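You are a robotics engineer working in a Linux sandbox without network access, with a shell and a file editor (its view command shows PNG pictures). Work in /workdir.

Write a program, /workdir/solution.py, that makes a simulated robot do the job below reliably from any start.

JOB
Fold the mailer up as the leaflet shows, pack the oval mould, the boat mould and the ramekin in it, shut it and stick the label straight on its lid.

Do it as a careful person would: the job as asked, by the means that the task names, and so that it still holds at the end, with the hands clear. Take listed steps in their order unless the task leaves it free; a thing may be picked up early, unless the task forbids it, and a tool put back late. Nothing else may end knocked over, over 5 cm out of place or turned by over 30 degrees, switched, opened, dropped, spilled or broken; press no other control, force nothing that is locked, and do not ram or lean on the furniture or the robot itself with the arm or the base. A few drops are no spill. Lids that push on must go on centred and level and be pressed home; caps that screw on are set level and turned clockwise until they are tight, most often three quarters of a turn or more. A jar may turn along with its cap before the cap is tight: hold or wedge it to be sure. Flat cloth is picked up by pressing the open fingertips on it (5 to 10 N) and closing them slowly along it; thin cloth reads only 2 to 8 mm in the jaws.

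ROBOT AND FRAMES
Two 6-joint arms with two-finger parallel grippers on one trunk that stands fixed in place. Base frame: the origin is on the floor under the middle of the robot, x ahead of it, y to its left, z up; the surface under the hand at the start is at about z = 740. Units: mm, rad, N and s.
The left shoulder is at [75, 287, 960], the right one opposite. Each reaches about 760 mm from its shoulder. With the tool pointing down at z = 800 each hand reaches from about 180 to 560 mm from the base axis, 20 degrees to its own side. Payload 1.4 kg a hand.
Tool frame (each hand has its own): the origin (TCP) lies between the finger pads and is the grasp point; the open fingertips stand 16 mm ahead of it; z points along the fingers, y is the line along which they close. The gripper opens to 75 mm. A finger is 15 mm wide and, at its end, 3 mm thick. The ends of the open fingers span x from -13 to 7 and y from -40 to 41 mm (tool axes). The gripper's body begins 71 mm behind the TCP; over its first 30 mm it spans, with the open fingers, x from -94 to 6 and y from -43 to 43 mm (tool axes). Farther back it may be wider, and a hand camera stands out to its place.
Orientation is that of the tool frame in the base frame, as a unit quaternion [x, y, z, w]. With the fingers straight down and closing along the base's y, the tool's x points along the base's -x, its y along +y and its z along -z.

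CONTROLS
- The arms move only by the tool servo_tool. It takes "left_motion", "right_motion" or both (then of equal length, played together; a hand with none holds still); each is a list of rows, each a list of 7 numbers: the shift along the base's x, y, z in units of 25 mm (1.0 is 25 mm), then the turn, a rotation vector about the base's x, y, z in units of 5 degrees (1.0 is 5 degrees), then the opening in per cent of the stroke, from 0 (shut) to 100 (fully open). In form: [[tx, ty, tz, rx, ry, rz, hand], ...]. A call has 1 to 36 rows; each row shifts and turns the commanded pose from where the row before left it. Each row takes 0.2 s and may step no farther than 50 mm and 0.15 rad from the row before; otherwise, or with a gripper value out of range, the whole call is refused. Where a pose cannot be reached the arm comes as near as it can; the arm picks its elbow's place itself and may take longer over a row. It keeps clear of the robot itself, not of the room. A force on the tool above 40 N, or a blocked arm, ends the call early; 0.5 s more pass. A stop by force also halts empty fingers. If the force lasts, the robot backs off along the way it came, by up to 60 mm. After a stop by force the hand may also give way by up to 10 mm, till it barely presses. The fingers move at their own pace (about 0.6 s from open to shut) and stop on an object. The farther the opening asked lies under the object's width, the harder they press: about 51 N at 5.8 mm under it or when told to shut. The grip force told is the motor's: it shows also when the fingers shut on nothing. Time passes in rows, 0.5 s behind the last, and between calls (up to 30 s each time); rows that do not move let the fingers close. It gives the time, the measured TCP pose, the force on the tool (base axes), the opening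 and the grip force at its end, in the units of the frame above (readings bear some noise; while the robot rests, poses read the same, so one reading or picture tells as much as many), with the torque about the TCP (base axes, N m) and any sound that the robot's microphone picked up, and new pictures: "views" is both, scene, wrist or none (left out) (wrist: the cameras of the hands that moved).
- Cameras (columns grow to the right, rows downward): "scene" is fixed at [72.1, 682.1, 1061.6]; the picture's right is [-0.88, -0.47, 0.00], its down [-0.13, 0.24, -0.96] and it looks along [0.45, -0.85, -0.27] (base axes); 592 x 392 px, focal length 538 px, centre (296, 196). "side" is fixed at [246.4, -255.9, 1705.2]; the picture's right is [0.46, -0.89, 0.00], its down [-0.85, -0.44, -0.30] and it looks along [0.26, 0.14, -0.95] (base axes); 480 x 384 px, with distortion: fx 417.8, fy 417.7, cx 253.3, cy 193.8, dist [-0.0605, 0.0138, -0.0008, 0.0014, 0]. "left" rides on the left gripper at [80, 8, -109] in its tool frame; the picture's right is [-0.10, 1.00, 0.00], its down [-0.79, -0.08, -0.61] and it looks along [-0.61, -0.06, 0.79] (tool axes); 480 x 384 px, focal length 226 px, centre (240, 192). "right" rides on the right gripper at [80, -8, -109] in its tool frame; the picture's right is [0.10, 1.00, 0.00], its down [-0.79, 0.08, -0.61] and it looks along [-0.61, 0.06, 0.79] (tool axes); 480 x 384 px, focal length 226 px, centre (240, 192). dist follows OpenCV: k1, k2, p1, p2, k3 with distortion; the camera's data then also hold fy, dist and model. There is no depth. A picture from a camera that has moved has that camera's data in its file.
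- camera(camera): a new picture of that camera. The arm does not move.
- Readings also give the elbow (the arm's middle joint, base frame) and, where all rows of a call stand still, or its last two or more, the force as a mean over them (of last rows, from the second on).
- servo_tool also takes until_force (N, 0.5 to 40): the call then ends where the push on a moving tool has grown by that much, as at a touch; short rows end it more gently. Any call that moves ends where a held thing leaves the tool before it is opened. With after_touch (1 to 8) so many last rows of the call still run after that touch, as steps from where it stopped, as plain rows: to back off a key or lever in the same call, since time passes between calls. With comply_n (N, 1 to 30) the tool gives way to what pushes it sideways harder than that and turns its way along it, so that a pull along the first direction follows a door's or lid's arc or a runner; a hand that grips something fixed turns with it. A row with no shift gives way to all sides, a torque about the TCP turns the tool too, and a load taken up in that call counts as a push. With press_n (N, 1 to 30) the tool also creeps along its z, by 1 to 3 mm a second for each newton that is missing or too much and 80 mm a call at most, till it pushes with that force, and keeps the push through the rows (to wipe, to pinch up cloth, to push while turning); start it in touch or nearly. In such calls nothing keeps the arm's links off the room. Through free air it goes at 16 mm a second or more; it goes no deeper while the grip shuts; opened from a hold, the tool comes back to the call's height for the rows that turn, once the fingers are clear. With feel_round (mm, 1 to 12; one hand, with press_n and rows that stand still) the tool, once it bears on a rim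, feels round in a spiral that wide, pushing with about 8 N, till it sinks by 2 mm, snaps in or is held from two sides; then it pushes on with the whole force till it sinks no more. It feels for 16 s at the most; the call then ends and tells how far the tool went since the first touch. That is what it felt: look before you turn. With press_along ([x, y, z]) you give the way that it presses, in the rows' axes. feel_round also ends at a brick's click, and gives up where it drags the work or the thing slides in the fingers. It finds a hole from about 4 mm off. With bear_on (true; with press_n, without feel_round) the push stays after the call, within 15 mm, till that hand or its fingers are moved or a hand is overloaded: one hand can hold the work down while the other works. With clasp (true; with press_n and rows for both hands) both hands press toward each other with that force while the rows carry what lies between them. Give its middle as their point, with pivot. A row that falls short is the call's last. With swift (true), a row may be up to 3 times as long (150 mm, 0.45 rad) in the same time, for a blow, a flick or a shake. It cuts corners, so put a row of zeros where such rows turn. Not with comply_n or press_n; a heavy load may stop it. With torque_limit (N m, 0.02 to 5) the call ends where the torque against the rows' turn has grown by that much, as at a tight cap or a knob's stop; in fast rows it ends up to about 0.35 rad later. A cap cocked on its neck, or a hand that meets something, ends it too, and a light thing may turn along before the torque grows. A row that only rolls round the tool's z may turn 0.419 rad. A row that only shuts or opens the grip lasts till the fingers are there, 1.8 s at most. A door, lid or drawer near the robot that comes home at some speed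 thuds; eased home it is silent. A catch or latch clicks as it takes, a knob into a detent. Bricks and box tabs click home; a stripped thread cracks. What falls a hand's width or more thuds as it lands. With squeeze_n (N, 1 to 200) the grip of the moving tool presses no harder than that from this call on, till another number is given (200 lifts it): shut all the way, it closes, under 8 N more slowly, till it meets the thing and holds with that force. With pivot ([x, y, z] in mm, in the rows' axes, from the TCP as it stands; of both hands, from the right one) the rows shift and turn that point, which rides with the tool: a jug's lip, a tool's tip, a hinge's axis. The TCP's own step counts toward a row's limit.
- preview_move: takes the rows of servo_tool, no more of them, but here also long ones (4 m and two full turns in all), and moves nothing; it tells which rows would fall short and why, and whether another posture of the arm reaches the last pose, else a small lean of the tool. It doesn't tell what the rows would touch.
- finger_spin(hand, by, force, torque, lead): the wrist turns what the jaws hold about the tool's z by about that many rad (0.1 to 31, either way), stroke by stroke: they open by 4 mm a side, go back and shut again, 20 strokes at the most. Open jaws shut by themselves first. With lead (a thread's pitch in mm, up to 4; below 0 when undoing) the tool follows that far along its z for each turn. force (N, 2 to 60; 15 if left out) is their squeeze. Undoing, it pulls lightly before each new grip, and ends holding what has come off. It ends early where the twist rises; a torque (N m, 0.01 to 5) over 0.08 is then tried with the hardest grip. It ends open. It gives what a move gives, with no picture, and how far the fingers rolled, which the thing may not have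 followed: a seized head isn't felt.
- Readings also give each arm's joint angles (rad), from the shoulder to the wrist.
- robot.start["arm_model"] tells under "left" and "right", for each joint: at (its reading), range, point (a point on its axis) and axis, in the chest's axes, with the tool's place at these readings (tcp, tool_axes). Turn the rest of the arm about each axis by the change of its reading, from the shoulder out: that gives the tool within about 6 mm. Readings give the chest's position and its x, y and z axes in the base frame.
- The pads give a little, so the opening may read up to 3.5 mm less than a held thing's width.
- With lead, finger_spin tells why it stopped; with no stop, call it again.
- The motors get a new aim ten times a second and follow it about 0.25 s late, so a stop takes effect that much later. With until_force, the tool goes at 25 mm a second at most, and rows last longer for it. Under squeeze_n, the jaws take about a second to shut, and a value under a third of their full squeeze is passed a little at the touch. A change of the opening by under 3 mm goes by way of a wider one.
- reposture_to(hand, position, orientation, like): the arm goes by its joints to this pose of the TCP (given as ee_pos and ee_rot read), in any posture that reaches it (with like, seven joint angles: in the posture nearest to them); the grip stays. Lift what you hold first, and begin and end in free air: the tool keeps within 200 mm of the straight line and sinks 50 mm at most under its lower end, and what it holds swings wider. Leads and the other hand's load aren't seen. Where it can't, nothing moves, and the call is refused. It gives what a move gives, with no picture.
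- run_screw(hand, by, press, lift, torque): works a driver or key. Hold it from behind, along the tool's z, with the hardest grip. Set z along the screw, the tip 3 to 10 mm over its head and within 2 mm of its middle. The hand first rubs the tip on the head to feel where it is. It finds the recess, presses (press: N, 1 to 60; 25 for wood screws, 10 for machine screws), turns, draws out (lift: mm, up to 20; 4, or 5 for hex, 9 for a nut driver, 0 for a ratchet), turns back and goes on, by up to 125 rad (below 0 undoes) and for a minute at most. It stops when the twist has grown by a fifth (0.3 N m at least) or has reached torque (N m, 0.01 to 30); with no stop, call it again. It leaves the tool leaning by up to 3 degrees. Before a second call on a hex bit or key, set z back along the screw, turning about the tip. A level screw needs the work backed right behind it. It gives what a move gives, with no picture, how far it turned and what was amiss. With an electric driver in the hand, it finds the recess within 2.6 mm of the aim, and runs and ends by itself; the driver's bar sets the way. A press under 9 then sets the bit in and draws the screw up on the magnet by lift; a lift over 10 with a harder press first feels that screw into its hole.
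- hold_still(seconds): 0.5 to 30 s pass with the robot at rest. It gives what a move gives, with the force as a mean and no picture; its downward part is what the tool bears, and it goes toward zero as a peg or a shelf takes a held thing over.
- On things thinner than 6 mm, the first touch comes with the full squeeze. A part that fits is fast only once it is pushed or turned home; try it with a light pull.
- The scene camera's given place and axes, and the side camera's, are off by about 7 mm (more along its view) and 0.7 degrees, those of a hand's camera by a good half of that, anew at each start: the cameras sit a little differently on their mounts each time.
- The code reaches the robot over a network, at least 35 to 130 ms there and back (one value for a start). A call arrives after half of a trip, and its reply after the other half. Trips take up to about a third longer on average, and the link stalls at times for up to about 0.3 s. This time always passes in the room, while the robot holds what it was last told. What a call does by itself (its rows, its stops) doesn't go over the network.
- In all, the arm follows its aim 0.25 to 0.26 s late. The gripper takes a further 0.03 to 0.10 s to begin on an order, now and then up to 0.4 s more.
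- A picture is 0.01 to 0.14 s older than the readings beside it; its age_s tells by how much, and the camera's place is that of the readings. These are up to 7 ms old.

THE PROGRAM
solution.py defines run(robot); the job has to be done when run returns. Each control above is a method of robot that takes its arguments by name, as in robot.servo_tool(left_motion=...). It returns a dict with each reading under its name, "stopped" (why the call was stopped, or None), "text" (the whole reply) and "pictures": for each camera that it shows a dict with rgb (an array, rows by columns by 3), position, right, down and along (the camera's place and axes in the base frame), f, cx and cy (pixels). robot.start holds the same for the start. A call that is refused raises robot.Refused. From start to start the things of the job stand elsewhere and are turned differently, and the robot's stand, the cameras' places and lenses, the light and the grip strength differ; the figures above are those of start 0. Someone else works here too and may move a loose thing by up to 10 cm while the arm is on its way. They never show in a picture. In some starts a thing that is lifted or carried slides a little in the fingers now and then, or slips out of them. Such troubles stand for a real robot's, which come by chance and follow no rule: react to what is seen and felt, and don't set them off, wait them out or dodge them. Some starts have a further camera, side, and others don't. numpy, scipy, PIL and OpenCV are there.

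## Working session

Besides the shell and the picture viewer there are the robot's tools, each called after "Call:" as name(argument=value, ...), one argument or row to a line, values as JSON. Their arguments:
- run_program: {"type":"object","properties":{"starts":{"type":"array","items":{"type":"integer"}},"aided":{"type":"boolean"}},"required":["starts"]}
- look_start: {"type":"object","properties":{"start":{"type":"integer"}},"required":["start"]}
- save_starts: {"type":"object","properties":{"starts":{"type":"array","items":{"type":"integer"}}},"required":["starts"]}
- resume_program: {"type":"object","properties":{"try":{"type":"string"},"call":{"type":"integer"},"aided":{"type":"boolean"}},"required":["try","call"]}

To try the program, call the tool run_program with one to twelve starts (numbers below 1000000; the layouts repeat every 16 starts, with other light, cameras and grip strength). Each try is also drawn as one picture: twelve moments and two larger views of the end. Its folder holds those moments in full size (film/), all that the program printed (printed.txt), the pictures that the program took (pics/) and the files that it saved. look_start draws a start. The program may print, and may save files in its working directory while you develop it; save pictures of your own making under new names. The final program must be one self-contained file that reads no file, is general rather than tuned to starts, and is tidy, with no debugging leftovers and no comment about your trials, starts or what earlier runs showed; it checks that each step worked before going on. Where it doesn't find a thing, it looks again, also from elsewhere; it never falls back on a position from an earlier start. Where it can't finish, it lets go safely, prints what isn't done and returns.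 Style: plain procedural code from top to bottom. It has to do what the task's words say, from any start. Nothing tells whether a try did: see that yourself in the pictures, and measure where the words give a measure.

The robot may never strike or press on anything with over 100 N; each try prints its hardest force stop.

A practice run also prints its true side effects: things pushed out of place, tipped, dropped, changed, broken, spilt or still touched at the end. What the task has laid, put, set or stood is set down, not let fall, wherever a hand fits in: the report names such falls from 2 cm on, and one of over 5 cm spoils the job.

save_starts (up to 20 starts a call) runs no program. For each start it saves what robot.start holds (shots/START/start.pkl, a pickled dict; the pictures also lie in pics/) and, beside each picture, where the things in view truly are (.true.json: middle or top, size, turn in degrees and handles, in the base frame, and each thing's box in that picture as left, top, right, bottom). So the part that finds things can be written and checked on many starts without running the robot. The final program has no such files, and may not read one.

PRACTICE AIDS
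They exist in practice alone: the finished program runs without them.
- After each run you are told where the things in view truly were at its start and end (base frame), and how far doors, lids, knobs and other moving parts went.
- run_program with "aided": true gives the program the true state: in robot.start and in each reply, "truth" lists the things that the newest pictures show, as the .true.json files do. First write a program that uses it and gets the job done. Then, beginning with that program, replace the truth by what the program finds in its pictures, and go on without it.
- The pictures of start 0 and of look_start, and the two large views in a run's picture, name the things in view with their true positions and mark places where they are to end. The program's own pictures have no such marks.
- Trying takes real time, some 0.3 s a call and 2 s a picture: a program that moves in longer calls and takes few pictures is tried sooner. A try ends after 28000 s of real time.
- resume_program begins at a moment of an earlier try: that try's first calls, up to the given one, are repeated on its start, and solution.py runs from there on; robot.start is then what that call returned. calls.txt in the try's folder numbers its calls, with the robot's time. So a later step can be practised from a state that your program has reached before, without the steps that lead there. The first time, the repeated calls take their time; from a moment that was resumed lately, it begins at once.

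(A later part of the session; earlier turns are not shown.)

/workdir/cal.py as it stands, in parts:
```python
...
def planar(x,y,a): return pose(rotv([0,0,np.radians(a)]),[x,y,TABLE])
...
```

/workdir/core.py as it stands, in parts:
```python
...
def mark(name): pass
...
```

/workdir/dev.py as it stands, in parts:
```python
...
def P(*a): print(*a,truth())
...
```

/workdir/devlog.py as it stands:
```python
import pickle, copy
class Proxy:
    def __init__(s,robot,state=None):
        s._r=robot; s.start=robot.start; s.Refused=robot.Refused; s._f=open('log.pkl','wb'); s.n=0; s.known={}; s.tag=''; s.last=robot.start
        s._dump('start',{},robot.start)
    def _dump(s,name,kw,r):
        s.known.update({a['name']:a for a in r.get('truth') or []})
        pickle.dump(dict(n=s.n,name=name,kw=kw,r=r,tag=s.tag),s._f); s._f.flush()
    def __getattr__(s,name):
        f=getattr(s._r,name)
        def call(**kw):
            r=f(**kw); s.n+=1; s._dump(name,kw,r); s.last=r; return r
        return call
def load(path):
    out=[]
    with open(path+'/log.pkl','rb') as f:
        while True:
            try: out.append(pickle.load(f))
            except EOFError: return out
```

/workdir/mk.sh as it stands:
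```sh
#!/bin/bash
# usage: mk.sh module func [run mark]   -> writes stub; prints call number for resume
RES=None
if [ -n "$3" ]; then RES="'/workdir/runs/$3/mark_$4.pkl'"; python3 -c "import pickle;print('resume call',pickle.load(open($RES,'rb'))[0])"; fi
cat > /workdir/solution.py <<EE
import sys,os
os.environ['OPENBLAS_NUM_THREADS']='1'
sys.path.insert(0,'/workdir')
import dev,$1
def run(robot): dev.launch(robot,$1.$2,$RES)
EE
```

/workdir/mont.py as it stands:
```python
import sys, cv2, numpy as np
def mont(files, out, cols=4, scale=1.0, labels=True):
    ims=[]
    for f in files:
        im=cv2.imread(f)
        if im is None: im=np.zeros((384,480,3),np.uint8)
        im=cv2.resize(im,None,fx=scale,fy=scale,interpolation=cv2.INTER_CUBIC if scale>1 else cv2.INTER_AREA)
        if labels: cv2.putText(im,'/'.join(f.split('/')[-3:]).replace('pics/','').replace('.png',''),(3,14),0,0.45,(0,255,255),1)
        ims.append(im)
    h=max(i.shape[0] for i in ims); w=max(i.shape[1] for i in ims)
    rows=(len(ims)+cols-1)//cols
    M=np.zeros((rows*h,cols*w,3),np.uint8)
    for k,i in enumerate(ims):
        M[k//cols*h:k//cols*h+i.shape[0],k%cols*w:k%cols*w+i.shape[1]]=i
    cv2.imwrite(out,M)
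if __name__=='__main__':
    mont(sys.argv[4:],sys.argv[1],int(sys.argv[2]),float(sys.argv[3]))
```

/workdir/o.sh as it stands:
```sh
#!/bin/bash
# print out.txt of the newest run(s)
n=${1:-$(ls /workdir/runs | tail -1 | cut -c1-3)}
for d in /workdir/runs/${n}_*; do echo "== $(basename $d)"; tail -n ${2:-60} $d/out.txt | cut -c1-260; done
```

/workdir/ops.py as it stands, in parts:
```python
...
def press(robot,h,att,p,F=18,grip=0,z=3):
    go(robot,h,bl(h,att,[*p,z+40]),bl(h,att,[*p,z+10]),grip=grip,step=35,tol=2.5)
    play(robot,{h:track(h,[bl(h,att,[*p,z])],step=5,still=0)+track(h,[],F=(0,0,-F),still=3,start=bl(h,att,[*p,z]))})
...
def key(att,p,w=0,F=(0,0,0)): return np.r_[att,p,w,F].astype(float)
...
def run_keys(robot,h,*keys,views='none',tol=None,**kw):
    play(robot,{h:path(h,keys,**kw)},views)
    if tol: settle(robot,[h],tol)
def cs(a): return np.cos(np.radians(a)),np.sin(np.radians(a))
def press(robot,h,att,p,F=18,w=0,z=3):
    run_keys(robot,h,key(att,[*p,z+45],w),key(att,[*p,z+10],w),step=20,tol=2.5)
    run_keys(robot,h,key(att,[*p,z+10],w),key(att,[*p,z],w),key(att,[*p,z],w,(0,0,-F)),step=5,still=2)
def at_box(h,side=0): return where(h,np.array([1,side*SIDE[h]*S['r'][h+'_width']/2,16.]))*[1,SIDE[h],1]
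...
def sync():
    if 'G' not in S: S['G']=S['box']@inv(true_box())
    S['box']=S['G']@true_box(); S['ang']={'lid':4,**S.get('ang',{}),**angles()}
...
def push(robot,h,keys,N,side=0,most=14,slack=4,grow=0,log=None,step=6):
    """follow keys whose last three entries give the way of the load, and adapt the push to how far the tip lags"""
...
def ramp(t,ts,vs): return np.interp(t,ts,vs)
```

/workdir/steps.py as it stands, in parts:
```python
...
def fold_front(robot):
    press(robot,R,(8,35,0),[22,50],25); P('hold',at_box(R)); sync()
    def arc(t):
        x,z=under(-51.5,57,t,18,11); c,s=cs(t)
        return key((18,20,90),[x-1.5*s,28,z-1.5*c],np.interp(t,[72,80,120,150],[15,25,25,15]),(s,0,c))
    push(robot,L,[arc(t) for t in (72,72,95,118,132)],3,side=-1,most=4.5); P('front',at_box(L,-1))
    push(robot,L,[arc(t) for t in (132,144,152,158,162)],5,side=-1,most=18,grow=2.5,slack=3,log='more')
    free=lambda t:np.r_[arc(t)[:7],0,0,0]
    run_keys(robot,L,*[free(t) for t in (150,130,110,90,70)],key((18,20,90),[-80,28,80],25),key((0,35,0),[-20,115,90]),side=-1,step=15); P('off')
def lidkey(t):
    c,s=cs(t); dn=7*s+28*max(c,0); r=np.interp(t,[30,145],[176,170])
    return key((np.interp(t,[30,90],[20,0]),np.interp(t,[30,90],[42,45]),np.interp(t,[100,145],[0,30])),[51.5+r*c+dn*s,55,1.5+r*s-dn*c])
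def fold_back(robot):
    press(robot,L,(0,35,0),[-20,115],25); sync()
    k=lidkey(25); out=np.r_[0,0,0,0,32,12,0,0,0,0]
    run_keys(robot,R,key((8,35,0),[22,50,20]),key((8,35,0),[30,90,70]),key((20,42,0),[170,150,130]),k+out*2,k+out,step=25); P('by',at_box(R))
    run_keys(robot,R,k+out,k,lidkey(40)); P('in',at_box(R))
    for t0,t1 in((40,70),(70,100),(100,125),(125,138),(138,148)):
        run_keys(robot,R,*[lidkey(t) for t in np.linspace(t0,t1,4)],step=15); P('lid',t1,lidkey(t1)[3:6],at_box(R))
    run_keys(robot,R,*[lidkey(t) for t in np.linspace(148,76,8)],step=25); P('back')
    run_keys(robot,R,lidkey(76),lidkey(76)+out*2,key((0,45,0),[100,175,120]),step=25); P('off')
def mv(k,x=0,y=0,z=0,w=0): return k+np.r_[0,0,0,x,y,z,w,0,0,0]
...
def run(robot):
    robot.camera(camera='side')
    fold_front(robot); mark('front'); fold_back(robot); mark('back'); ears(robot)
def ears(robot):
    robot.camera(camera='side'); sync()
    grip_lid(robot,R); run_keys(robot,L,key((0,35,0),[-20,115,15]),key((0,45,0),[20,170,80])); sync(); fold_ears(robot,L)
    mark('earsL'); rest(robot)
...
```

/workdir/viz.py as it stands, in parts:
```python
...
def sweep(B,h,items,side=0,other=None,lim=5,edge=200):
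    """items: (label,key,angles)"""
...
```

```bash
cd /workdir && ls runs/004_start8/pics | head -30; cat runs/037_start11/printed.txt | head -30; tail -50 runs/037_start11/out.txt | cut -c1-240; cat shots/11/pics/000_side.true.json | head -120
```

```text
000_left.json
000_left.png
000_right.json
000_right.png
000_scene.json
000_scene.png
000_side.json
000_side.png
001_right.json
001_right.png
002_right.json
002_right.png
003_right.json
003_right.png
005_right.json
005_right.png
006_right.json
006_right.png
007_right.json
007_right.png
008_right.json
008_right.png
009_right.json
009_right.png
011_right.json
011_right.png
012_right.json
012_right.png
013_right.json
013_right.png
77 in front=82.2 back=86.4 lid=4.6 Lbear=86 Lfear=77 front=82 lid=5 @[421.0, -18.0, 742.0] -2 t0
78 ears [ 5.7 86.1 16.8] 2.9 12.6 front=82.1 back=86.4 lid=4.6 Lfear=86 @[421.0, -18.0, 741.0] -2 t0
79 down 3 [ 8.9 85.7 17. ] front=82.1 back=86.4 lid=4.9 12.0  @[422.0, -18.0, 742.0] -3 t0
80 down 5 [15.7 86.  15.4] front=83.2 back=86.4 lid=4.9 11.8  @[429.0, -18.0, 742.0] -3 t0
81 down 7 [20.7 85.  14.9] front=84.1 back=86.4 lid=4.2 11.8 Lfear=88 front=84 @[434.0, -18.0, 742.0] -3 t0
82 tight [18.9 86.  13.2] front=84.4 back=86.4 lid=3.7 12.4  @[434.0, -18.0, 742.0] -3 t0
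84 push front=84.7 back=86.4 lid=-0.5 lid=-0 @[437.0, -19.0, 742.0] -1 t0
85 let go front=84.9 back=90.0 lid=-0.5 back=90 @[437.0, -19.0, 742.0] -1 t0
85 MARK held
86 at [ 77.1 104.9  31.5]  @[437.0, -19.0, 742.0] -1 t0
87 ear 90 [15.5 90.8 25.5] [13.3 89.6 24.6] Lbear=92 Lfear=92 Rbear=80 Rfear=-37 @[431.0, -14.0, 742.0] -4 t0
88 ear 148 [27.3 57.4 25.5] [31.  58.6 27.5] Lfear=90 Rbear=131 back=93 @[440.0, -7.0, 741.0] 0 t0
89 off front=86.7 back=92.6 lid=-0.5 Rbear=68 front=87 @[440.0, -7.0, 741.0] 0 t0
90 at [-98.9  89.   16.6]  @[440.0, -7.0, 741.0] 0 t0
91 ear 90 [-17.8  90.8  28.6] [-15.6  91.1  31. ] Rfear=-28 Rwing=-4 @[440.0, -7.0, 741.0] 0 t0
92 ear 152 [-31.5  55.8  27.4] [-30.3  56.5  27.2]  @[441.0, -7.0, 741.0] 1 t0
93 off front=86.8 back=92.8 lid=-0.5 Rwing=-1 @[441.0, -7.0, 741.0] 1 t0
93 MARK ears
94 rolled front=86.9 back=92.7 lid=-0.5 Lbear=90 Louter=6 @[436.0, -8.0, 754.0] -1 t7
95 STOP stopped in row 11 (right hand): the force on the tool passed its limit
95 under [  7.6 211.2  30.6]  @[437.0, -4.0, 754.0] -2 t7
96 45 [-11.5 178.   62.1] front=85.9 back=90.7 lid=-0.5 Lbear=91 Louter=1 Rinner=13 Router=7 Rtop=43 back=91 @[433.0, -9.0, 743.0] -4 t1
97 side 90 [-10.6  97.1 103.2] front=88.4 back=92.8 lid=-0.5 back=93 front=88 @[433.0, -9.0, 741.0] -3 t0
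98 over 90 [-8.  39.  61.1] [-16.6  51.2  47.2] Router=0 Rtop=28 @[433.0, -9.0, 741.0] -3 t0
98 MARK overright
99 tuck 60 [-8.4 69.5 14.3] 33.0 [] Rbear=72 Rinner=-1 @[433.0, -9.0, 741.0] -3 t0
100 tuck 80 [-5.1 81.7 11.1] 17.8 [] Rbear=74 @[433.0, -9.0, 741.0] -3 t0
101 tuck 90 [-4.9 89.7  9.6] 9.9 []  @[434.0, -8.0, 741.0] -3 t0
102 drag [-4.  93.9  7.3] 9.8 []  @[434.0, -8.0, 741.0] -3 t0
102 MARK sideR
103 off [] Rbear=68 @[434.0, -8.0, 741.0] -3 t0
104 press [-19.8  94.8  34.3] []  @[435.0, -9.0, 741.0] -2 t0
105 press [-45.6 109.4  11.2] [] Rfear=-33 @[435.0, -9.0, 741.0] -2 t0
106 up []  @[436.0, -10.0, 741.0] -1 t0
106 END real 94 cpu 3 sim 229.8
{"time_s": 0.0, "things": [{"name": "mailer", "centre": [427.0, -25.0, 741.0], "size": [176.0, 103.0, 3.0], "yaw": -90.0, "tilt": 0, "foot_top_z": [740.0, 743.0], "box": [197, 201, 258, 238]}, {"name": "oval mould", "centre": [450.0, -374.0, 749.0], "size": [54.0, 81.0, 19.0], "yaw": -26.0, "tilt": 0, "foot_top_z": [740.0, 759.0], "box": [336, 202, 363, 223]}, {"name": "mailer inside", "top": [431.0, -25.0, 743.0], "size": [132.0, 76.0], "yaw": -90.0}, {"name": "boat mould", "centre": [470.0, 304.0, 748.0], "size": [34.0, 82.0, 17.0], "yaw": 167.0, "tilt": 0, "foot_top_z": [740.0, 757.0], "box": [102, 195, 128, 209]}, {"name": "ramekin", "centre": [577.0, 300.0, 751.0], "size": [52.0, 52.0, 22.0], "yaw": 129.0, "tilt": 0, "foot_top_z": [740.0, 762.0], "box": [110, 157, 129, 175]}, {"name": "label", "centre": [524.0, -355.0, 815.0], "size": [52.0, 76.0, 0.0], "yaw": -90.0, "tilt": 0, "foot_top_z": [815.0, 816.0], "box": [337, 170, 357, 197]}, {"name": "mailer right front ear", "centre": [348.0, -132.0, 741.0], "handles": [[352.0, -149.0, 741.0]], "moves": "turns", "axis": [-1.0, 0.0, 0.0], "pivot": [346.0, -109.0, 741.0],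 "now": -0.0, "shut_open": [90.0, 0.0], "box": [256, 239, 273, 257]}, {"name": "mailer left front ear", "centre": [348.0, 83.0, 741.0], "handles": [[352.0, 100.0, 741.0]], "moves": "turns", "axis": [1.0, 0.0, 0.0], "pivot": [346.0, 60.0, 741.0], "now": -0.0, "shut_open": [90.0, 0.0], "box": [180, 238, 198, 256]}, {"name": "mailer right wall top", "centre": [427.0, -174.0, 741.0], "moves": "turns", "axis": [-1.0, 0.0, 0.0], "pivot": [427.0, -171.0, 741.0], "now": -0.0, "shut_open": [90.0, 0.0]}, {"name": "mailer right outer wall", "centre": [427.0, -142.0, 741.0], "moves": "turns", "axis": [-1.0, 0.0, 0.0], "pivot": [427.0, -113.0, 741.0], "now": -0.0, "shut_open": [90.0, 0.0], "box": [267, 220, 270, 238]}, {"name": "mailer right inner wall", "centre": [427.0, -206.0, 741.0], "handles": [[427.0, -227.0, 741.0]], "moves": "turns", "axis": [-1.0, 0.0, 0.0], "pivot": [427.0, -178.0, 741.0], "now": -0.0, "shut_open": [90.0, 0.0]}, {"name": "mailer left wall top", "centre": [427.0, 125.0, 741.0], "moves": "turns", "axis": [1.0, 0.0, 0.0], "pivot": [427.0, 122.0, 741.0], "now": -0.0, "shut_open": [90.0, 0.0], "box": [175, 202, 178, 235]}, {"name": "mailer left outer wall", "centre": [427.0, 93.0, 741.0], "moves": "turns", "axis": [1.0, 0.0, 0.0], "pivot": [427.0, 64.0, 741.0], "now": -0.0, "shut_open": [90.0, 0.0], "box": [176, 200, 198, 237]}, {"name": "mailer left inner wall", "centre": [427.0, 157.0, 741.0], "handles": [[427.0, 178.0, 741.0]], "moves": "turns", "axis": [1.0, 0.0, 0.0], "pivot": [427.0, 129.0, 741.0], "now": -0.0, "shut_open": [90.0, 0.0], "box": [156, 202, 176, 224]}, {"name": "mailer front wall", "centre": [347.0, -24.0, 741.0], "moves": "turns", "axis": [0.0, 1.0, 0.0], "pivot": [376.0, -24.0, 741.0], "now": -0.0, "shut_open": [90.0, 0.0], "box": [197, 237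, 257, 258]}, {"name": "mailer right back ear", "centre": [506.0, -132.0, 741.0], "handles": [[502.0, -149.0, 741.0]], "moves": "turns", "axis": [-1.0, 0.0, 0.0], "pivot": [508.0, -110.0, 741.0], "now": 0.0, "shut_open": [90.0, 0.0], "box": [257, 183, 272, 201]}]}
```

```bash
cd /workdir && python3 mont.py /tmp/m.png 3 1 runs/004_start8/pics/0{05,06,07,11,12,13}_right.png; python3 - <<'E'
import devlog,glob,json
import pickle
L=devlog.load('runs/037_start11') if False else None
names={}
for f in glob.glob('shots/*/pics/*.true.json'):
    for t in json.load(open(f))['things']:
        names.setdefault(t['name'],t)
for n,t in names.items(): print(n,{k:v for k,v in t.items() if k in('handles','shut_open','size','top','moves')})
E
```

```text
mailer {'size': [176.0, 103.0, 3.0]}
oval mould {'size': [54.0, 81.0, 19.0]}
mailer inside {'top': [406.0, -61.0, 743.0], 'size': [132.0, 76.0]}
boat mould {'size': [34.0, 82.0, 17.0]}
ramekin {'size': [52.0, 52.0, 22.0]}
label {'size': [52.0, 76.0, 0.0]}
mailer front wall {'moves': 'turns', 'shut_open': [90.0, 0.0]}
mailer right back ear {'handles': [[398.0, -204.0, 741.0]], 'moves': 'turns', 'shut_open': [90.0, 0.0]}
mailer right inner wall {'handles': [[292.0, -228.0, 741.0]], 'moves': 'turns', 'shut_open': [90.0, 0.0]}
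mailer right wall top {'moves': 'turns', 'shut_open': [90.0, 0.0]}
mailer right lid wing {'handles': [[480.0, -251.0, 741.0]], 'moves': 'turns', 'shut_open': [90.0, 0.0]}
mailer right outer wall {'moves': 'turns', 'shut_open': [90.0, 0.0]}
mailer left front ear {'handles': [[408.0, 87.0, 741.0]], 'moves': 'turns', 'shut_open': [90.0, 0.0]}
mailer right front ear {'handles': [[272.0, -122.0, 741.0]], 'moves': 'turns', 'shut_open': [90.0, 0.0]}
mailer left outer wall {'moves': 'turns', 'shut_open': [90.0, 0.0]}
mailer back wall {'moves': 'turns', 'shut_open': [90.0, 0.0]}
plain silver cup {'size': [45.0, 45.0, 26.0]}
fluted gold cup {'size': [45.0, 45.0, 26.0]}
mailer left inner wall {'handles': [[304.0, -1.0, 741.0]], 'moves': 'turns', 'shut_open': [90.0, 0.0]}
mailer left wall top {'moves': 'turns', 'shut_open': [90.0, 0.0]}
mailer left back ear {'handles': [[410.0, -22.0, 741.0]], 'moves': 'turns', 'shut_open': [90.0, 0.0]}
mailer left lid wing {'handles': [[491.0, 27.0, 741.0]], 'moves': 'turns', 'shut_open': [90.0, 0.0]}
mailer lid {'moves': 'turns', 'shut_open': [90.0, 0.0]}
label feeder {'size': [120.0, 118.0, 75.0]}
```

View /workdir/runs/037_start11/film.png

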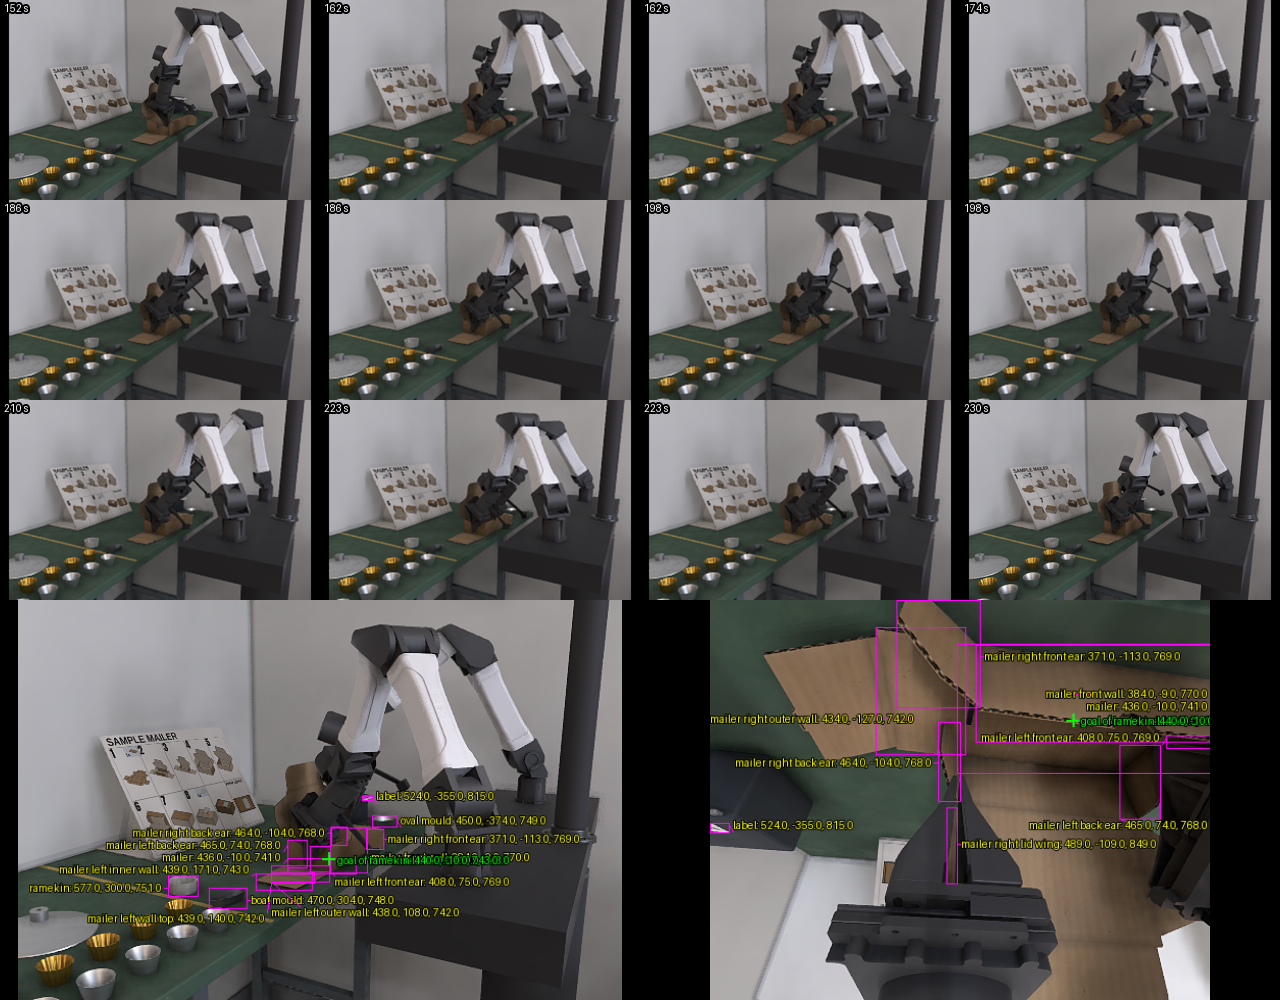

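View /tmp/m.png

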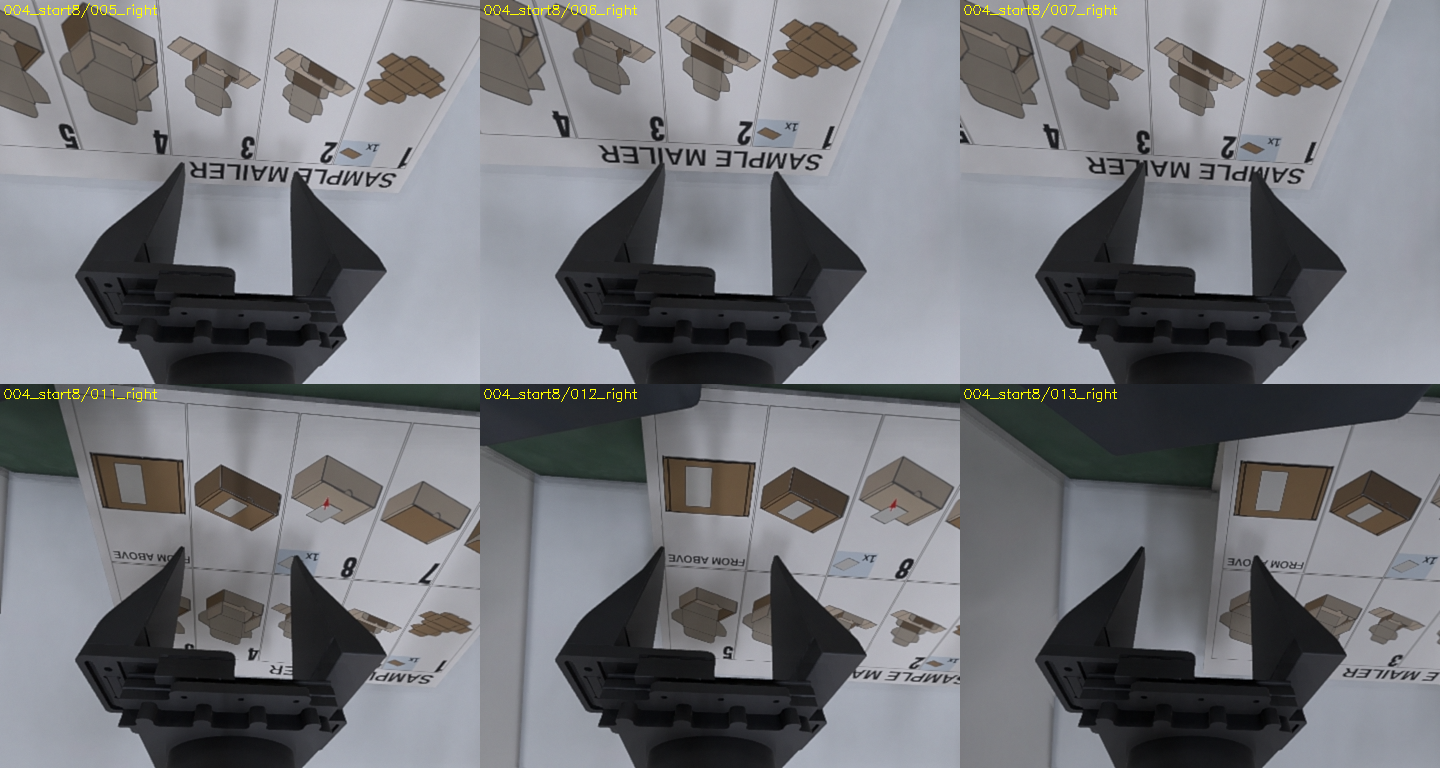

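```bash
cd /workdir && cat devlog.py; grep -il "click\|sound\|thud\|heard" runs/*/printed.txt runs/*/calls.txt runs/*/out.txt | head; python3 - <<'E'
import pickle,glob,collections
c=collections.Counter()
for f in glob.glob('runs/0[23]*/log.pkl'):
    with open(f,'rb') as fh:
        try:
            while True:
                e=pickle.load(fh)
                es=e if isinstance(e,list) else [e]
                for x in es:
                    s=str(x)
                    for w in('click','sound','thud','heard','micro'):
                        if w in s: c[(f,w)]+=1
        except EOFError: pass
print(c)
E
```

```text
import pickle, copy
class Proxy:
    def __init__(s,robot,state=None):
        s._r=robot; s.start=robot.start; s.Refused=robot.Refused; s._f=open('log.pkl','wb'); s.n=0; s.known={}; s.tag=''; s.last=robot.start
        s._dump('start',{},robot.start)
    def _dump(s,name,kw,r):
        s.known.update({a['name']:a for a in r.get('truth') or []})
        pickle.dump(dict(n=s.n,name=name,kw=kw,r=r,tag=s.tag),s._f); s._f.flush()
    def __getattr__(s,name):
        f=getattr(s._r,name)
        def call(**kw):
            r=f(**kw); s.n+=1; s._dump(name,kw,r); s.last=r; return r
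        return call
def load(path):
    out=[]
    with open(path+'/log.pkl','rb') as f:
        while True:
            try: out.append(pickle.load(f))
            except EOFError: return out
Counter()
```

```bash
cd /workdir && python3 - <<'E'
import devlog
for run,side in (('022_start11',None),('027_start11',None),('026_start11',None)):
    L=devlog.load('runs/'+run); known={}
    print(run)
    prev=None
    for e in L:
        r=e['r']
        for a in r.get('truth') or []:
            if 'now' in a: known[a['name'][7:]]=a['now']
        g=lambda n:known.get(n,0)
        for s in('left','right'):
            if g(s+' inner wall')+g(s+' wall top')>110:
                print(e['n'],s[0],'o',g(s+' outer wall'),'t',g(s+' wall top'),'i',g(s+' inner wall'),'fe',g(s+' front ear'),'be',g(s+' back ear'),'F',g('front wall'),'B',g('back wall'),'w',r.get(s+'_width'),r.get(s+'_grip_force'),r.get('stopped'))
print(L[-1]['r']['text'][:1500])
E
cat runs/022_start11/printed.txt | head; cat runs/027_start11/printed.txt | head
```

```text
022_start11
95 r o 88.2 t 99.3 i 25.7 fe 89.3 be -1.5 F 89.9 B 53.4 w 49.8 0.4 None
96 r o 90.2 t 99.8 i 48.1 fe 89.7 be -1.5 F 89.9 B 53.4 w 32.8 0.7 None
97 r o 90.4 t 95.8 i 63.6 fe 90.0 be -1.5 F 89.9 B 53.4 w 23.3 15.7 None
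98 r o 89.7 t 77.3 i 103.0 fe 89.5 be -1.5 F 90.0 B 53.4 w 9.9 3.8 stopped in row 5 (right hand): the held thing left the tool; the commanded pose is now the measured one
99 r o 90.0 t 77.0 i 103.4 fe 89.5 be -1.5 F 90.0 B 53.4 w 8.7 30.2 None
100 r o 89.6 t 80.1 i 99.1 fe 89.4 be -1.5 F 90.0 B 53.4 w 24.8 0.1 None
101 r o 89.6 t 80.1 i 99.0 fe 89.4 be -1.5 F 90.0 B 53.4 w None None None
027_start11
93 l o 88.9 t 73.6 i 78.5 fe 90.5 be 89.3 F 79.8 B 82.7 w 31.6 1.1 None
94 l o 89.6 t 74.2 i 89.4 fe 91.1 be 89.4 F 80.2 B 82.8 w 22.0 1.1 None
95 l o 90.0 t 69.1 i 111.0 fe 89.5 be 89.5 F 80.6 B 82.8 w 8.8 45.5 None
96 l o 90.0 t 69.0 i 111.0 fe 89.5 be 89.5 F 81.0 B 82.8 w 9.1 11.8 None
97 l o 90.0 t 68.9 i 111.1 fe 89.5 be 89.5 F 81.1 B 82.8 w 9.1 11.5 None
98 l o 90.0 t 68.9 i 111.1 fe 89.5 be 89.5 F 81.2 B 82.8 w 9.1 11.8 None
99 l o 90.0 t 69.0 i 111.0 fe 89.5 be 89.5 F 81.2 B 82.8 w 9.1 12.2 None
100 l o 90.0 t 76.0 i 104.3 fe 89.5 be 89.5 F 81.8 B 82.2 w 9.2 12.5 stopped in row 10 (left hand): the arm was blocked; the commanded pose is now the measured one
101 l o 90.1 t 75.8 i 104.5 fe 89.6 be 89.6 F 81.9 B 82.2 w 8.8 24.7 None
102 l o 90.4 t 75.8 i 104.5 fe 89.9 be 89.9 F 81.9 B 82.2 w 8.9 25.3 stopped in row 8 (left hand): the arm was blocked; the commanded pose is now the measured one
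103 l o 90.4 t 75.4 i 104.9 fe 89.9 be 89.9 F 82.0 B 82.2 w 8.9 25.4 stopped in row 9 (left hand): the arm was blocked; the commanded pose is now the measured one
104 l o 89.7 t 73.4 i 105.6 fe 89.4 be 89.4 F 82.0 B 82.4 w 25.5 0.0 None
026_start11
92 l o 89.8 t 73.5 i 76.0 fe 93.0 be 89.5 F 79.7 B 82.7 w 32.9 0.8 None
93 l o 90.0 t 69.2 i 110.3 fe 90.1 be 89.5 F 80.0 B 82.7 w 9.4 4.4 stopped in row 8 (left hand): the held thing left the tool; the commanded pose is now the measured one
94 l o 90.0 t 69.2 i 110.8 fe 89.9 be 89.5 F 80.3 B 82.7 w 8.7 30.2 None
96 l o 43.5 t 42.5 i 72.9 fe 79.7 be 79.0 F 82.0 B 83.8 w 50.0 0.0 None
97 l o 39.7 t 41.6 i 69.0 fe 79.0 be 77.6 F 81.9 B 83.8 w 50.0 0.1 None
106 r o 88.1 t 60.1 i 91.5 fe 89.3 be 88.5 F 90.5 B 69.7 w 33.2 1.4 None
107 r o 89.9 t 57.6 i 116.0 fe 89.5 be 89.9 F 90.6 B 69.7 w 12.7 21.2 None
108 r o 90.4 t 57.6 i 121.7 fe 89.8 be 90.0 F 90.6 B 69.7 w 8.7 34.7 None
taken
```

```bash
cd /workdir && head -30 runs/028_start11/out.txt | cut -c1-220; python3 - <<'E'
import devlog,glob
# peak -> rest pairs
for run in ('021_start11','022_start11','023_start11','028_start11','030_start11','033_start11','035_start11'):
    L=devlog.load('runs/'+run); ser={}
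    for e in L:
        for a in e['r'].get('truth') or []:
            if 'now' in a: ser.setdefault(a['name'][7:],[]).append(a['now'])
    out=[]
    for n,v in ser.items():
        m=max(v)
        if m>112 and 'inner' not in n:
            i=v.index(m); out.append(f"{n}:{m:.0f}->{[round(x) for x in v[i+1:i+4]]}")
    print(run,out)
E
```

```text
38 hold [13.5 53.2 -5.4] back=28 front=67 @[421.0, -20.0, 741.0] 0 t0
42 front [-21.7  26.5  35.3] front=132 @[422.0, -19.0, 741.0] -1 t0
43 more [-15.2  28.   29.8] [-15.2  26.4  29.8] N 7.5 lag -0.0 Lfear=-13 Rfear=-13 front=141 @[423.0, -19.0, 741.0] -1 t0
44 more [-11.6  28.   24.4] [-12.1  27.2  26.8] N 10.0 lag 2.3 Lfear=-22 Rfear=-22 front=145 @[424.0, -19.0, 741.0] -2 t0
45 more [-9.4 28.  20.1] [-10.3  28.1  24. ] N 13.6 lag 3.9 Lfear=-34 Rfear=-34 front=149 @[424.0, -19.0, 741.0] -2 t0
46 more [-9.4 28.  20.1] [-6.9 28.  18. ] N 15.2 lag -2.9 Lfear=-69 Rfear=-69 front=159 @[424.0, -19.0, 741.0] -2 t0
47 more [-8.2 28.  17.1] [-7.2 28.2 15.8] N 16.5 lag -1.6 Lfear=-76 Rfear=-76 front=161 @[424.0, -19.0, 741.0] -2 t0
48 off Lfear=-37 Rfear=-37 front=82 @[424.0, -19.0, 741.0] -2 t0
48 MARK front
52 by [222.5  82.1  62.2]  @[424.0, -19.0, 742.0] -2 t0
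53 in [201.6  59.3  82.9] Louter=2 @[424.0, -19.0, 745.0] -2 t2
54 lid 70 [126.2  55.  159.4] [131.6  61.3 148.9] front=83 lid=6 @[424.0, -19.0, 746.0] -2 t3
55 lid 100 [ 28.4  55.  172.4] [ 31.2  55.8 173.1] Louter=0 @[424.0, -19.0, 742.0] -2 t0
56 lid 125 [-41.9  55.  144.9] [-41.7  52.4 145.9]  @[424.0, -19.0, 742.0] -2 t0
57 lid 138 [-72.  55. 119.] [-71.6  52.8 119.2]  @[424.0, -19.0, 742.0] -2 t0
58 lid 148 [-90.7  55.   94.7] [-89.8  54.5  96.4] Lbear=-4 lid=16 @[424.0, -19.0, 742.0] -2 t0
59 back Lbear=-1 lid=4 @[424.0, -19.0, 742.0] -2 t0
60 off back=72 @[424.0, -19.0, 742.0] -2 t0
60 MARK back
64 grip [-51.2  47.4  30.2] 2.3 front=90 @[424.0, -19.0, 742.0] -2 t0
66 at [ 90.1 107.1  17.7]  @[425.0, -19.0, 742.0] -2 t0
67 ear 90 [23.4 90.8 20. ] [19.9 84.4 24.3] Lbear=9 @[422.0, -18.0, 742.0] -1 t0
68 ear 122 [25.8 70.3 20. ] [30.9 64.2 28.7]  @[423.0, -18.0, 742.0] -1 t0
69 off  @[423.0, -18.0, 742.0] -1 t0
70 at [-96.3  87.3  22.7]  @[424.0, -19.0, 742.0] -1 t0
71 ear 90 [-14.5  90.8  24. ] [-13.8  89.2  25.9] Lfear=84 @[425.0, -20.0, 742.0] -1 t0
72 ear 142 [-24.   59.3  24. ] [-22.3  58.8  27.4] Lfear=148 @[425.0, -20.0, 742.0] -1 t0
73 off Lfear=76 @[425.0, -20.0, 742.0] -1 t0
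78 grip [-50.4  48.4  29.1] 2.5  @[425.0, -19.0, 742.0] -1 t0
81 at [ 85.7 105.8  17. ]  @[425.0, -19.0, 742.0] -2 t0
021_start11 ['front wall:136->[71, 71, 71]', 'right back ear:124->[66, 66, 66]']
022_start11 ['left front ear:158->[82, 82, 82]', 'left back ear:141->[73, 73, 73]', 'right front ear:163->[85, 85, 85]']
023_start11 ['left front ear:146->[76, 76, 76]', 'left back ear:126->[64, 64, 64]', 'right back ear:119->[61, 61, 61]', 'right front ear:152->[79, 79, 79]']
028_start11 ['front wall:161->[82, 82, 82]', 'left front ear:148->[76, 76, 76]', 'right front ear:149->[77, 77, 77]', 'right back ear:117->[59, 59, 59]']
030_start11 ['left front ear:138->[72, 72, 72]', 'left back ear:127->[65, 65, 65]', 'right back ear:120->[62, 62, 62]', 'right front ear:156->[81, 81, 81]']
033_start11 ['left front ear:149->[78, 78, 78]', 'left back ear:163->[85, 85, 85]', 'right back ear:160->[83, 83, 83]', 'right front ear:129->[66, 68, 86]']
035_start11 ['right front ear:158->[82, 82, 82]']
```

```bash
cd /workdir
cat > t1.py <<'E'
from steps import *
import viz
B=planar(424,-19,-2); S['box']=B
def bk(b,att=(0,22,90),y=35):
    c,s=cs(b); return key(att,[51.5+47*c+1.5*s,y,1.5+47*s-1.5*c])
for att in((0,22,90),(-8,22,90),(0,15,0),(0,22,45)):
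  print(att)
  viz.sweep(B,L,[(b,bk(b,att),dict(front=86,back=b,lid=l,bearL=e,bearR=e,fearL=-40,fearR=-40)) for b,l,e in((138,8,0),(150,-8,-40),(167,-28,-80))],other=lidkey(138),lim=10)
E
python3 t1.py
```

```text
(0, 22, 90)
138: f-/back=-3 f+/back=-1 f-/lid=3 f+/lid=7  LR 
150: f-/back=-3 f+/back=-1 f-/lid=4 f+/lid=8  LR 
167: f-/back=-2 f+/back=-2 f-/lid=5 f-/base=7 f+/base=7 f+/lid=9  LR 
(-8, 22, 90)
138: f-/back=-3 f+/back=-1 f-/lid=4 f+/lid=8  LR 
150: f-/back=-3 f+/back=-2 f-/lid=5 f+/lid=9  LR 
167: f-/back=-2 f+/back=-2 f-/lid=6 f+/base=7 f-/base=7 f+/lid=9  LR 
(0, 15, 0)
138: f+/back=-4 f-/back=-3 f-/lid=3 f+/lid=3  LR 
150: f+/back=-3 f-/back=-2 f-/lid=4 f+/lid=4  LR 
167: f+/back=-2 f-/back=-1 f-/lid=4 f+/lid=4 f+/base=8  LR 
(0, 22, 45)
138: f-/back=-4 f+/back=-3 f-/lid=1 f+/lid=4  LR 
150: f-/back=-3 f+/back=-3 f-/lid=2 f+/lid=5  LR 
167: f+/back=-2 f-/back=-2 f-/lid=3 f+/lid=6 f+/base=6 f-/base=7  LR 
```

```bash
cd /workdir && python3 - <<'E'
import re
s=open('steps.py').read()
a=s.index('def fold_back'); b=s.index('def mv(')
s=s[:a]+'''def backkey(b,r,N=0):
    c,s=cs(b); d=ramp(r,[50,170],[3,6])
    return key((0,ramp(r,[45,170],[15,45]),ramp(r,[45,170],[45,23])),[51.5+r*c+d*s,ramp(r,[45,170],[35,55]),1.5+r*s-d*c],0,(-N*s*0.5,0,N*c))
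HOLD=key((0,40,0),[-20,136,3])
def fold_back(robot):
    press(robot,L,HOLD[:3],HOLD[3:5],25); sync()
    k=lidkey(25); out=np.r_[0,0,0,0,32,12,0,0,0,0]
    run_keys(robot,R,key((8,35,0),[22,50,20]),key((8,35,0),[30,90,70]),key((20,42,0),[170,150,130]),k+out*2,k+out,step=25); P('by',at_box(R))
    run_keys(robot,R,k+out,k,*[lidkey(t) for t in np.linspace(40,135,10)],step=20); P('lid',at_box(R))
    run_keys(robot,R,lidkey(135),backkey(135,130,1),backkey(135,80,2),backkey(135,45,3.5),step=15); P('slid',at_box(R))
    push(robot,R,[backkey(t,45,1) for t in (135,144,152,158,163,167)],5,most=24,grow=2.5,slack=2,log='more')
    run_keys(robot,R,backkey(160,45),backkey(135,45),backkey(135,80),backkey(135,130),*[lidkey(t) for t in np.linspace(135,80,6)],step=20); P('back')
    run_keys(robot,R,lidkey(80),lidkey(80)+out*2,key((0,45,0),[100,175,120]),step=25); P('off')
'''+s[b:]
s=s.replace("(132,144,152,158,162)],5,side=-1,most=18,grow=2.5,slack=3","(132,144,152,158,163,168)],5,side=-1,most=24,grow=2.5,slack=2")
s=s.replace("key((0,35,0),[-20,115,90]),side=-1","mv(HOLD,z=85),side=-1")
s=s.replace("mark('back'); ears(robot)","mark('back')")
open('steps.py','w').write(s)
E
cat > t1.py <<'E'
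from steps import *
import viz
B=planar(424,-19,-2); S['box']=B
it=[((b,r),backkey(b,r),dict(front=86,back=b,lid=l,bearL=e,bearR=e,fearL=-40,fearR=-40)) for b,r,l,e in((135,170,0,0),(135,130,0,0),(135,80,0,0),(135,45,0,0),(150,45,-8,-40),(167,45,-28,-80))]
viz.sweep(B,R,it,other=HOLD,lim=10)
viz.sweep(B,L,[(a,HOLD,c) for a,b,c in it],lim=10)
E
python3 t1.py; ./mk.sh steps run 021_start11 pre
```

```text
(135, 170): f+/flap=0 f-/flap=0  LR 
(135, 130): f-/lid=-0 f+/lid=-0  LR 
(135, 80): f+/lid=-2 f-/lid=-1  LR 
(135, 45): f+/back=-2 f-/back=-1 f+/lid=3 f-/lid=6  LR 
(150, 45): f+/back=-1 f-/back=-1 f+/lid=5 f-/lid=8  LR 
(167, 45): f-/back=-0 f+/back=-0 f+/lid=6 f-/lid=8  LR 
(135, 170): f+/outerL=-2 f-/outerL=-0 f+/topL=3 f-/topL=7 f+/innerL=8 
(135, 130): f+/outerL=-2 f-/outerL=-0 f+/topL=3 f-/topL=7 f+/innerL=8 
(135, 80): f+/outerL=-2 f-/outerL=-0 f+/topL=3 f-/topL=7 f+/innerL=8 
(135, 45): f+/outerL=-2 f-/outerL=-0 f+/topL=3 f-/topL=7 f+/innerL=8 
(150, 45): f+/outerL=-2 f-/outerL=-0 f+/topL=3 f-/topL=7 f+/innerL=8 
(167, 45): f+/outerL=-2 f-/outerL=-0 f+/topL=3 f-/topL=7 f+/innerL=8 
resume call 32
```

Call:
resume_program(
  try="021_start11",
  call=32,
  aided=true,
)

```text
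start 11: the program ran to its end; ended at 129 s after 38 calls; force stops 0; side effects: sb box left side is still touched; picture: runs/038_start11/film.png
truly, at the start (base frame, mm): mailer middle [427.0, -25.0, 741.0], turned -90.0 degrees; oval mould middle [450.0, -374.0, 749.0], turned -26.0 degrees; mailer inside top [431.0, -25.0, 743.0], turned -90.0 degrees; boat mould middle [470.0, 304.0, 748.0], turned 167.0 degrees; ramekin middle [577.0, 300.0, 751.0], turned 129.0 degrees; label middle [524.0, -355.0, 815.0], turned -90.0 degrees; mailer right front ear middle [348.0, -132.0, 741.0], turned to -0.0 degrees (shut 90.0, open 0.0); mailer left front ear middle [348.0, 83.0, 741.0], turned to -0.0 degrees (shut 90.0, open 0.0); mailer right wall top middle [427.0, -174.0, 741.0], turned to -0.0 degrees (shut 90.0, open 0.0); mailer right outer wall middle [427.0, -142.0, 741.0], turned to -0.0 degrees (shut 90.0, open 0.0); mailer right inner wall middle [427.0, -206.0, 741.0], turned to -0.0 degrees (shut 90.0, open 0.0); mailer left wall top middle [427.0, 125.0, 741.0], turned to -0.0 degrees (shut 90.0, open 0.0); mailer left outer wall middle [427.0, 93.0, 741.0], turned to -0.0 degrees (shut 90.0, open 0.0); mailer left inner wall middle [427.0, 157.0, 741.0], turned to -0.0 degrees (shut 90.0, open 0.0); mailer front wall middle [347.0, -24.0, 741.0], turned to -0.0 degrees (shut 90.0, open 0.0); mailer right back ear middle [506.0, -132.0, 741.0], turned to 0.0 degrees (shut 90.0, open 0.0)
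truly, at the end (base frame, mm): mailer middle [422.0, -21.0, 742.0], turned -93.0 degrees; oval mould middle [450.0, -374.0, 749.0], turned -26.0 degrees; mailer inside top [426.0, -21.0, 743.0], turned -93.0 degrees; boat mould middle [470.0, 304.0, 748.0], turned 167.0 degrees; ramekin middle [577.0, 300.0, 751.0], turned 129.0 degrees; label middle [524.0, -355.0, 815.0], turned -90.0 degrees; mailer left wall top middle [431.0, 129.0, 741.0], turned to 1.6 degrees (shut 90.0, open 0.0); mailer left outer wall middle [429.0, 97.0, 741.0], turned to -0.2 degrees (shut 90.0, open 0.0); mailer left inner wall middle [433.0, 160.0, 742.0], turned to -0.0 degrees (shut 90.0, open 0.0); mailer left front ear middle [357.0, 85.0, 766.0], turned to -42.1 degrees (shut 90.0, open 0.0); mailer left back ear middle [491.0, 79.0, 770.0], turned to -36.3 degrees (shut 90.0, open 0.0); mailer right lid wing middle [462.0, -121.0, 850.0], turned to -0.0 degrees (shut 90.0, open 0.0); mailer left lid wing middle [474.0, 75.0, 850.0], turned to -0.0 degrees (shut 90.0, open 0.0); mailer right back ear middle [479.0, -127.0, 770.0], turned to -36.3 degrees (shut 90.0, open 0.0); mailer front wall middle [366.0, -17.0, 770.0], turned to 79.8 degrees (shut 90.0, open 0.0); mailer back wall middle [472.0, -24.0, 771.0], turned to 94.1 degrees (shut 90.0, open 0.0)
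truly, parts that move: mailer right front ear turns from 90 (shut) to 0 (open) degrees: -0 at the start, -78.9 to -0 on the way, -42.2 at the end; mailer left front ear turns from 90 (shut) to 0 (open) degrees: -0 at the start, -78.9 to -0 on the way, -42.1 at the end; mailer right wall top turns from 90 (shut) to 0 (open) degrees: -0 at the start, -0 to -0 on the way, -0 at the end; mailer right outer wall turns from 90 (shut) to 0 (open) degrees: -0 at the start, -0 to 0.9 on the way, 0.1 at the end; mailer right inner wall turns from 90 (shut) to 0 (open) degrees: -0 at the start, -0 to -0 on the way, -0 at the end; mailer left wall top turns from 90 (shut) to 0 (open) degrees: -0 at the start, -0.1 to 1.6 on the way, 1.6 at the end; mailer left outer wall turns from 90 (shut) to 0 (open) degrees: -0 at the start, -0.2 to 1.1 on the way, -0.2 at the end; mailer left inner wall turns from 90 (shut) to 0 (open) degrees: -0 at the start, -0.1 to -0 on the way, -0 at the end
```

```bash
cd /workdir && ./o.sh
```

```text
== 038_start11
37 hold [17.8 53.2 -7.7] back=28 front=67 @[421.0, -21.0, 741.0] 0 t0
41 front [-21.9  27.   33.6] front=133 @[422.0, -20.0, 741.0] -1 t0
42 more [-15.2  28.   29.8] [-15.7  27.8  29.1] N 7.5 lag -0.3 Lfear=-12 Rfear=-12 front=141 @[424.0, -20.0, 741.0] -2 t0
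43 more [-11.6  28.   24.4] [-11.9  27.9  26.5] N 9.8 lag 1.9 Lfear=-22 Rfear=-22 front=145 @[424.0, -20.0, 741.0] -2 t0
44 more [-9.4 28.  20.1] [-10.8  28.7  23.5] N 13.2 lag 3.6 Lfear=-34 Rfear=-34 front=149 @[425.0, -20.0, 741.0] -2 t0
45 more [-9.4 28.  20.1] [-8.1 29.6 17.3] N 14.8 lag -3.1 Lfear=-64 Rfear=-64 front=158 @[425.0, -20.0, 741.0] -2 t0
46 more [-7.9 28.  16.4] [-7.3 29.2 15.3] N 15.9 lag -1.2 Lfear=-76 Rfear=-76 front=161 @[425.0, -20.0, 741.0] -2 t0
47 more [-6.8 28.  12.5] [-7.5 29.3 14.7] N 18.0 lag 2.2 Lfear=-78 Rfear=-78 @[425.0, -20.0, 741.0] -2 t0
48 more [-6.8 28.  12.5] [-7.8 29.6 14.5] N 18.7 lag 2.2  @[425.0, -20.0, 741.0] -2 t0
49 more [-6.8 28.  12.5] [-7.2 30.5 14. ] N 19.4 lag 1.6  @[425.0, -20.0, 741.0] -2 t0
50 off Lfear=-42 Rfear=-42 front=83 @[425.0, -20.0, 741.0] -2 t0
50 MARK front
55 by [225.6  82.8  70.5]  @[425.0, -20.0, 742.0] -2 t0
56 lid [-60.   53.3 130. ] Ltop=2 lid=8 @[425.0, -20.0, 742.0] -2 t0
57 slid [14.  34.  40.9] back=136 lid=2 @[425.0, -20.0, 742.0] -2 t0
58 more [16.9 35.  30.4] [ 9.9 34.1 36.8] N 7.5 lag 3.2 Lbear=-6 Rbear=-6 back=140 @[425.0, -20.0, 741.0] -2 t0
59 more [16.9 35.  30.4] [ 9.1 33.8 35.6] N 8.4 lag 1.9 Lbear=-10 Rbear=-10 back=142 @[425.0, -20.0, 741.0] -2 t0
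60 more [13.2 35.  25.3] [ 6.9 33.5 32.8] N 11.4 lag 5.2 Lbear=-16 Rbear=-16 back=144 @[425.0, -20.0, 741.0] -2 t0
61 more [13.2 35.  25.3] [ 5.6 34.3 30.9] N 12.9 lag 3.2 Lbear=-21 Rbear=-21 back=146 front=85 @[425.0, -20.0, 741.0] -2 t0
62 more [13.2 35.  25.3] [ 5.  33.6 30.6] N 13.8 lag 2.8 Lbear=-24 Rbear=-24 @[425.0, -20.0, 741.0] -2 t0
63 more [10.9 35.  21.1] [ 4.2 34.  28.6] N 17.1 lag 5.7 Lbear=-28 Rbear=-28 back=149 @[425.0, -20.0, 741.0] -2 t0
64 more [10.9 35.  21.1] [ 2.6 33.9 27. ] N 18.6 lag 3.9 Lbear=-32 Rbear=-32 @[425.0, -20.0, 741.0] -2 t0
65 more [10.9 35.  21.1] [ 1.2 34.7 25.1] N 19.8 lag 1.8 Lbear=-37 Rbear=-37 back=152 lid=-1 @[425.0, -20.0, 741.0] -2 t0
66 more [ 9.3 35.  17.5] [-0.6 35.2 22.3] N 22.8 lag 3.1 Rbear=-45 back=154 lid=-5 @[425.0, -20.0, 741.0] -2 t0
67 more [ 9.3 35.  17.5] [-1.3 35.1 20.3] N 23.7 lag 1.1 Rbear=-55 back=156 front=80 lid=-8 @[425.0, -20.0, 741.0] -2 t0
68 more [ 8.3 35.  14.5] [-6.1 36.4 10. ] N 26.5 lag -6.1 Rbear=-72 back=162 lid=-18 @[425.0, -20.0, 741.0] -2 t0
69 back lid=-2 @[422.0, -21.0, 742.0] -3 t0
70 off Rbear=-36 back=94 @[422.0, -21.0, 742.0] -3 t0
70 MARK back
70 END real 66 cpu 2 sim 128.6
```

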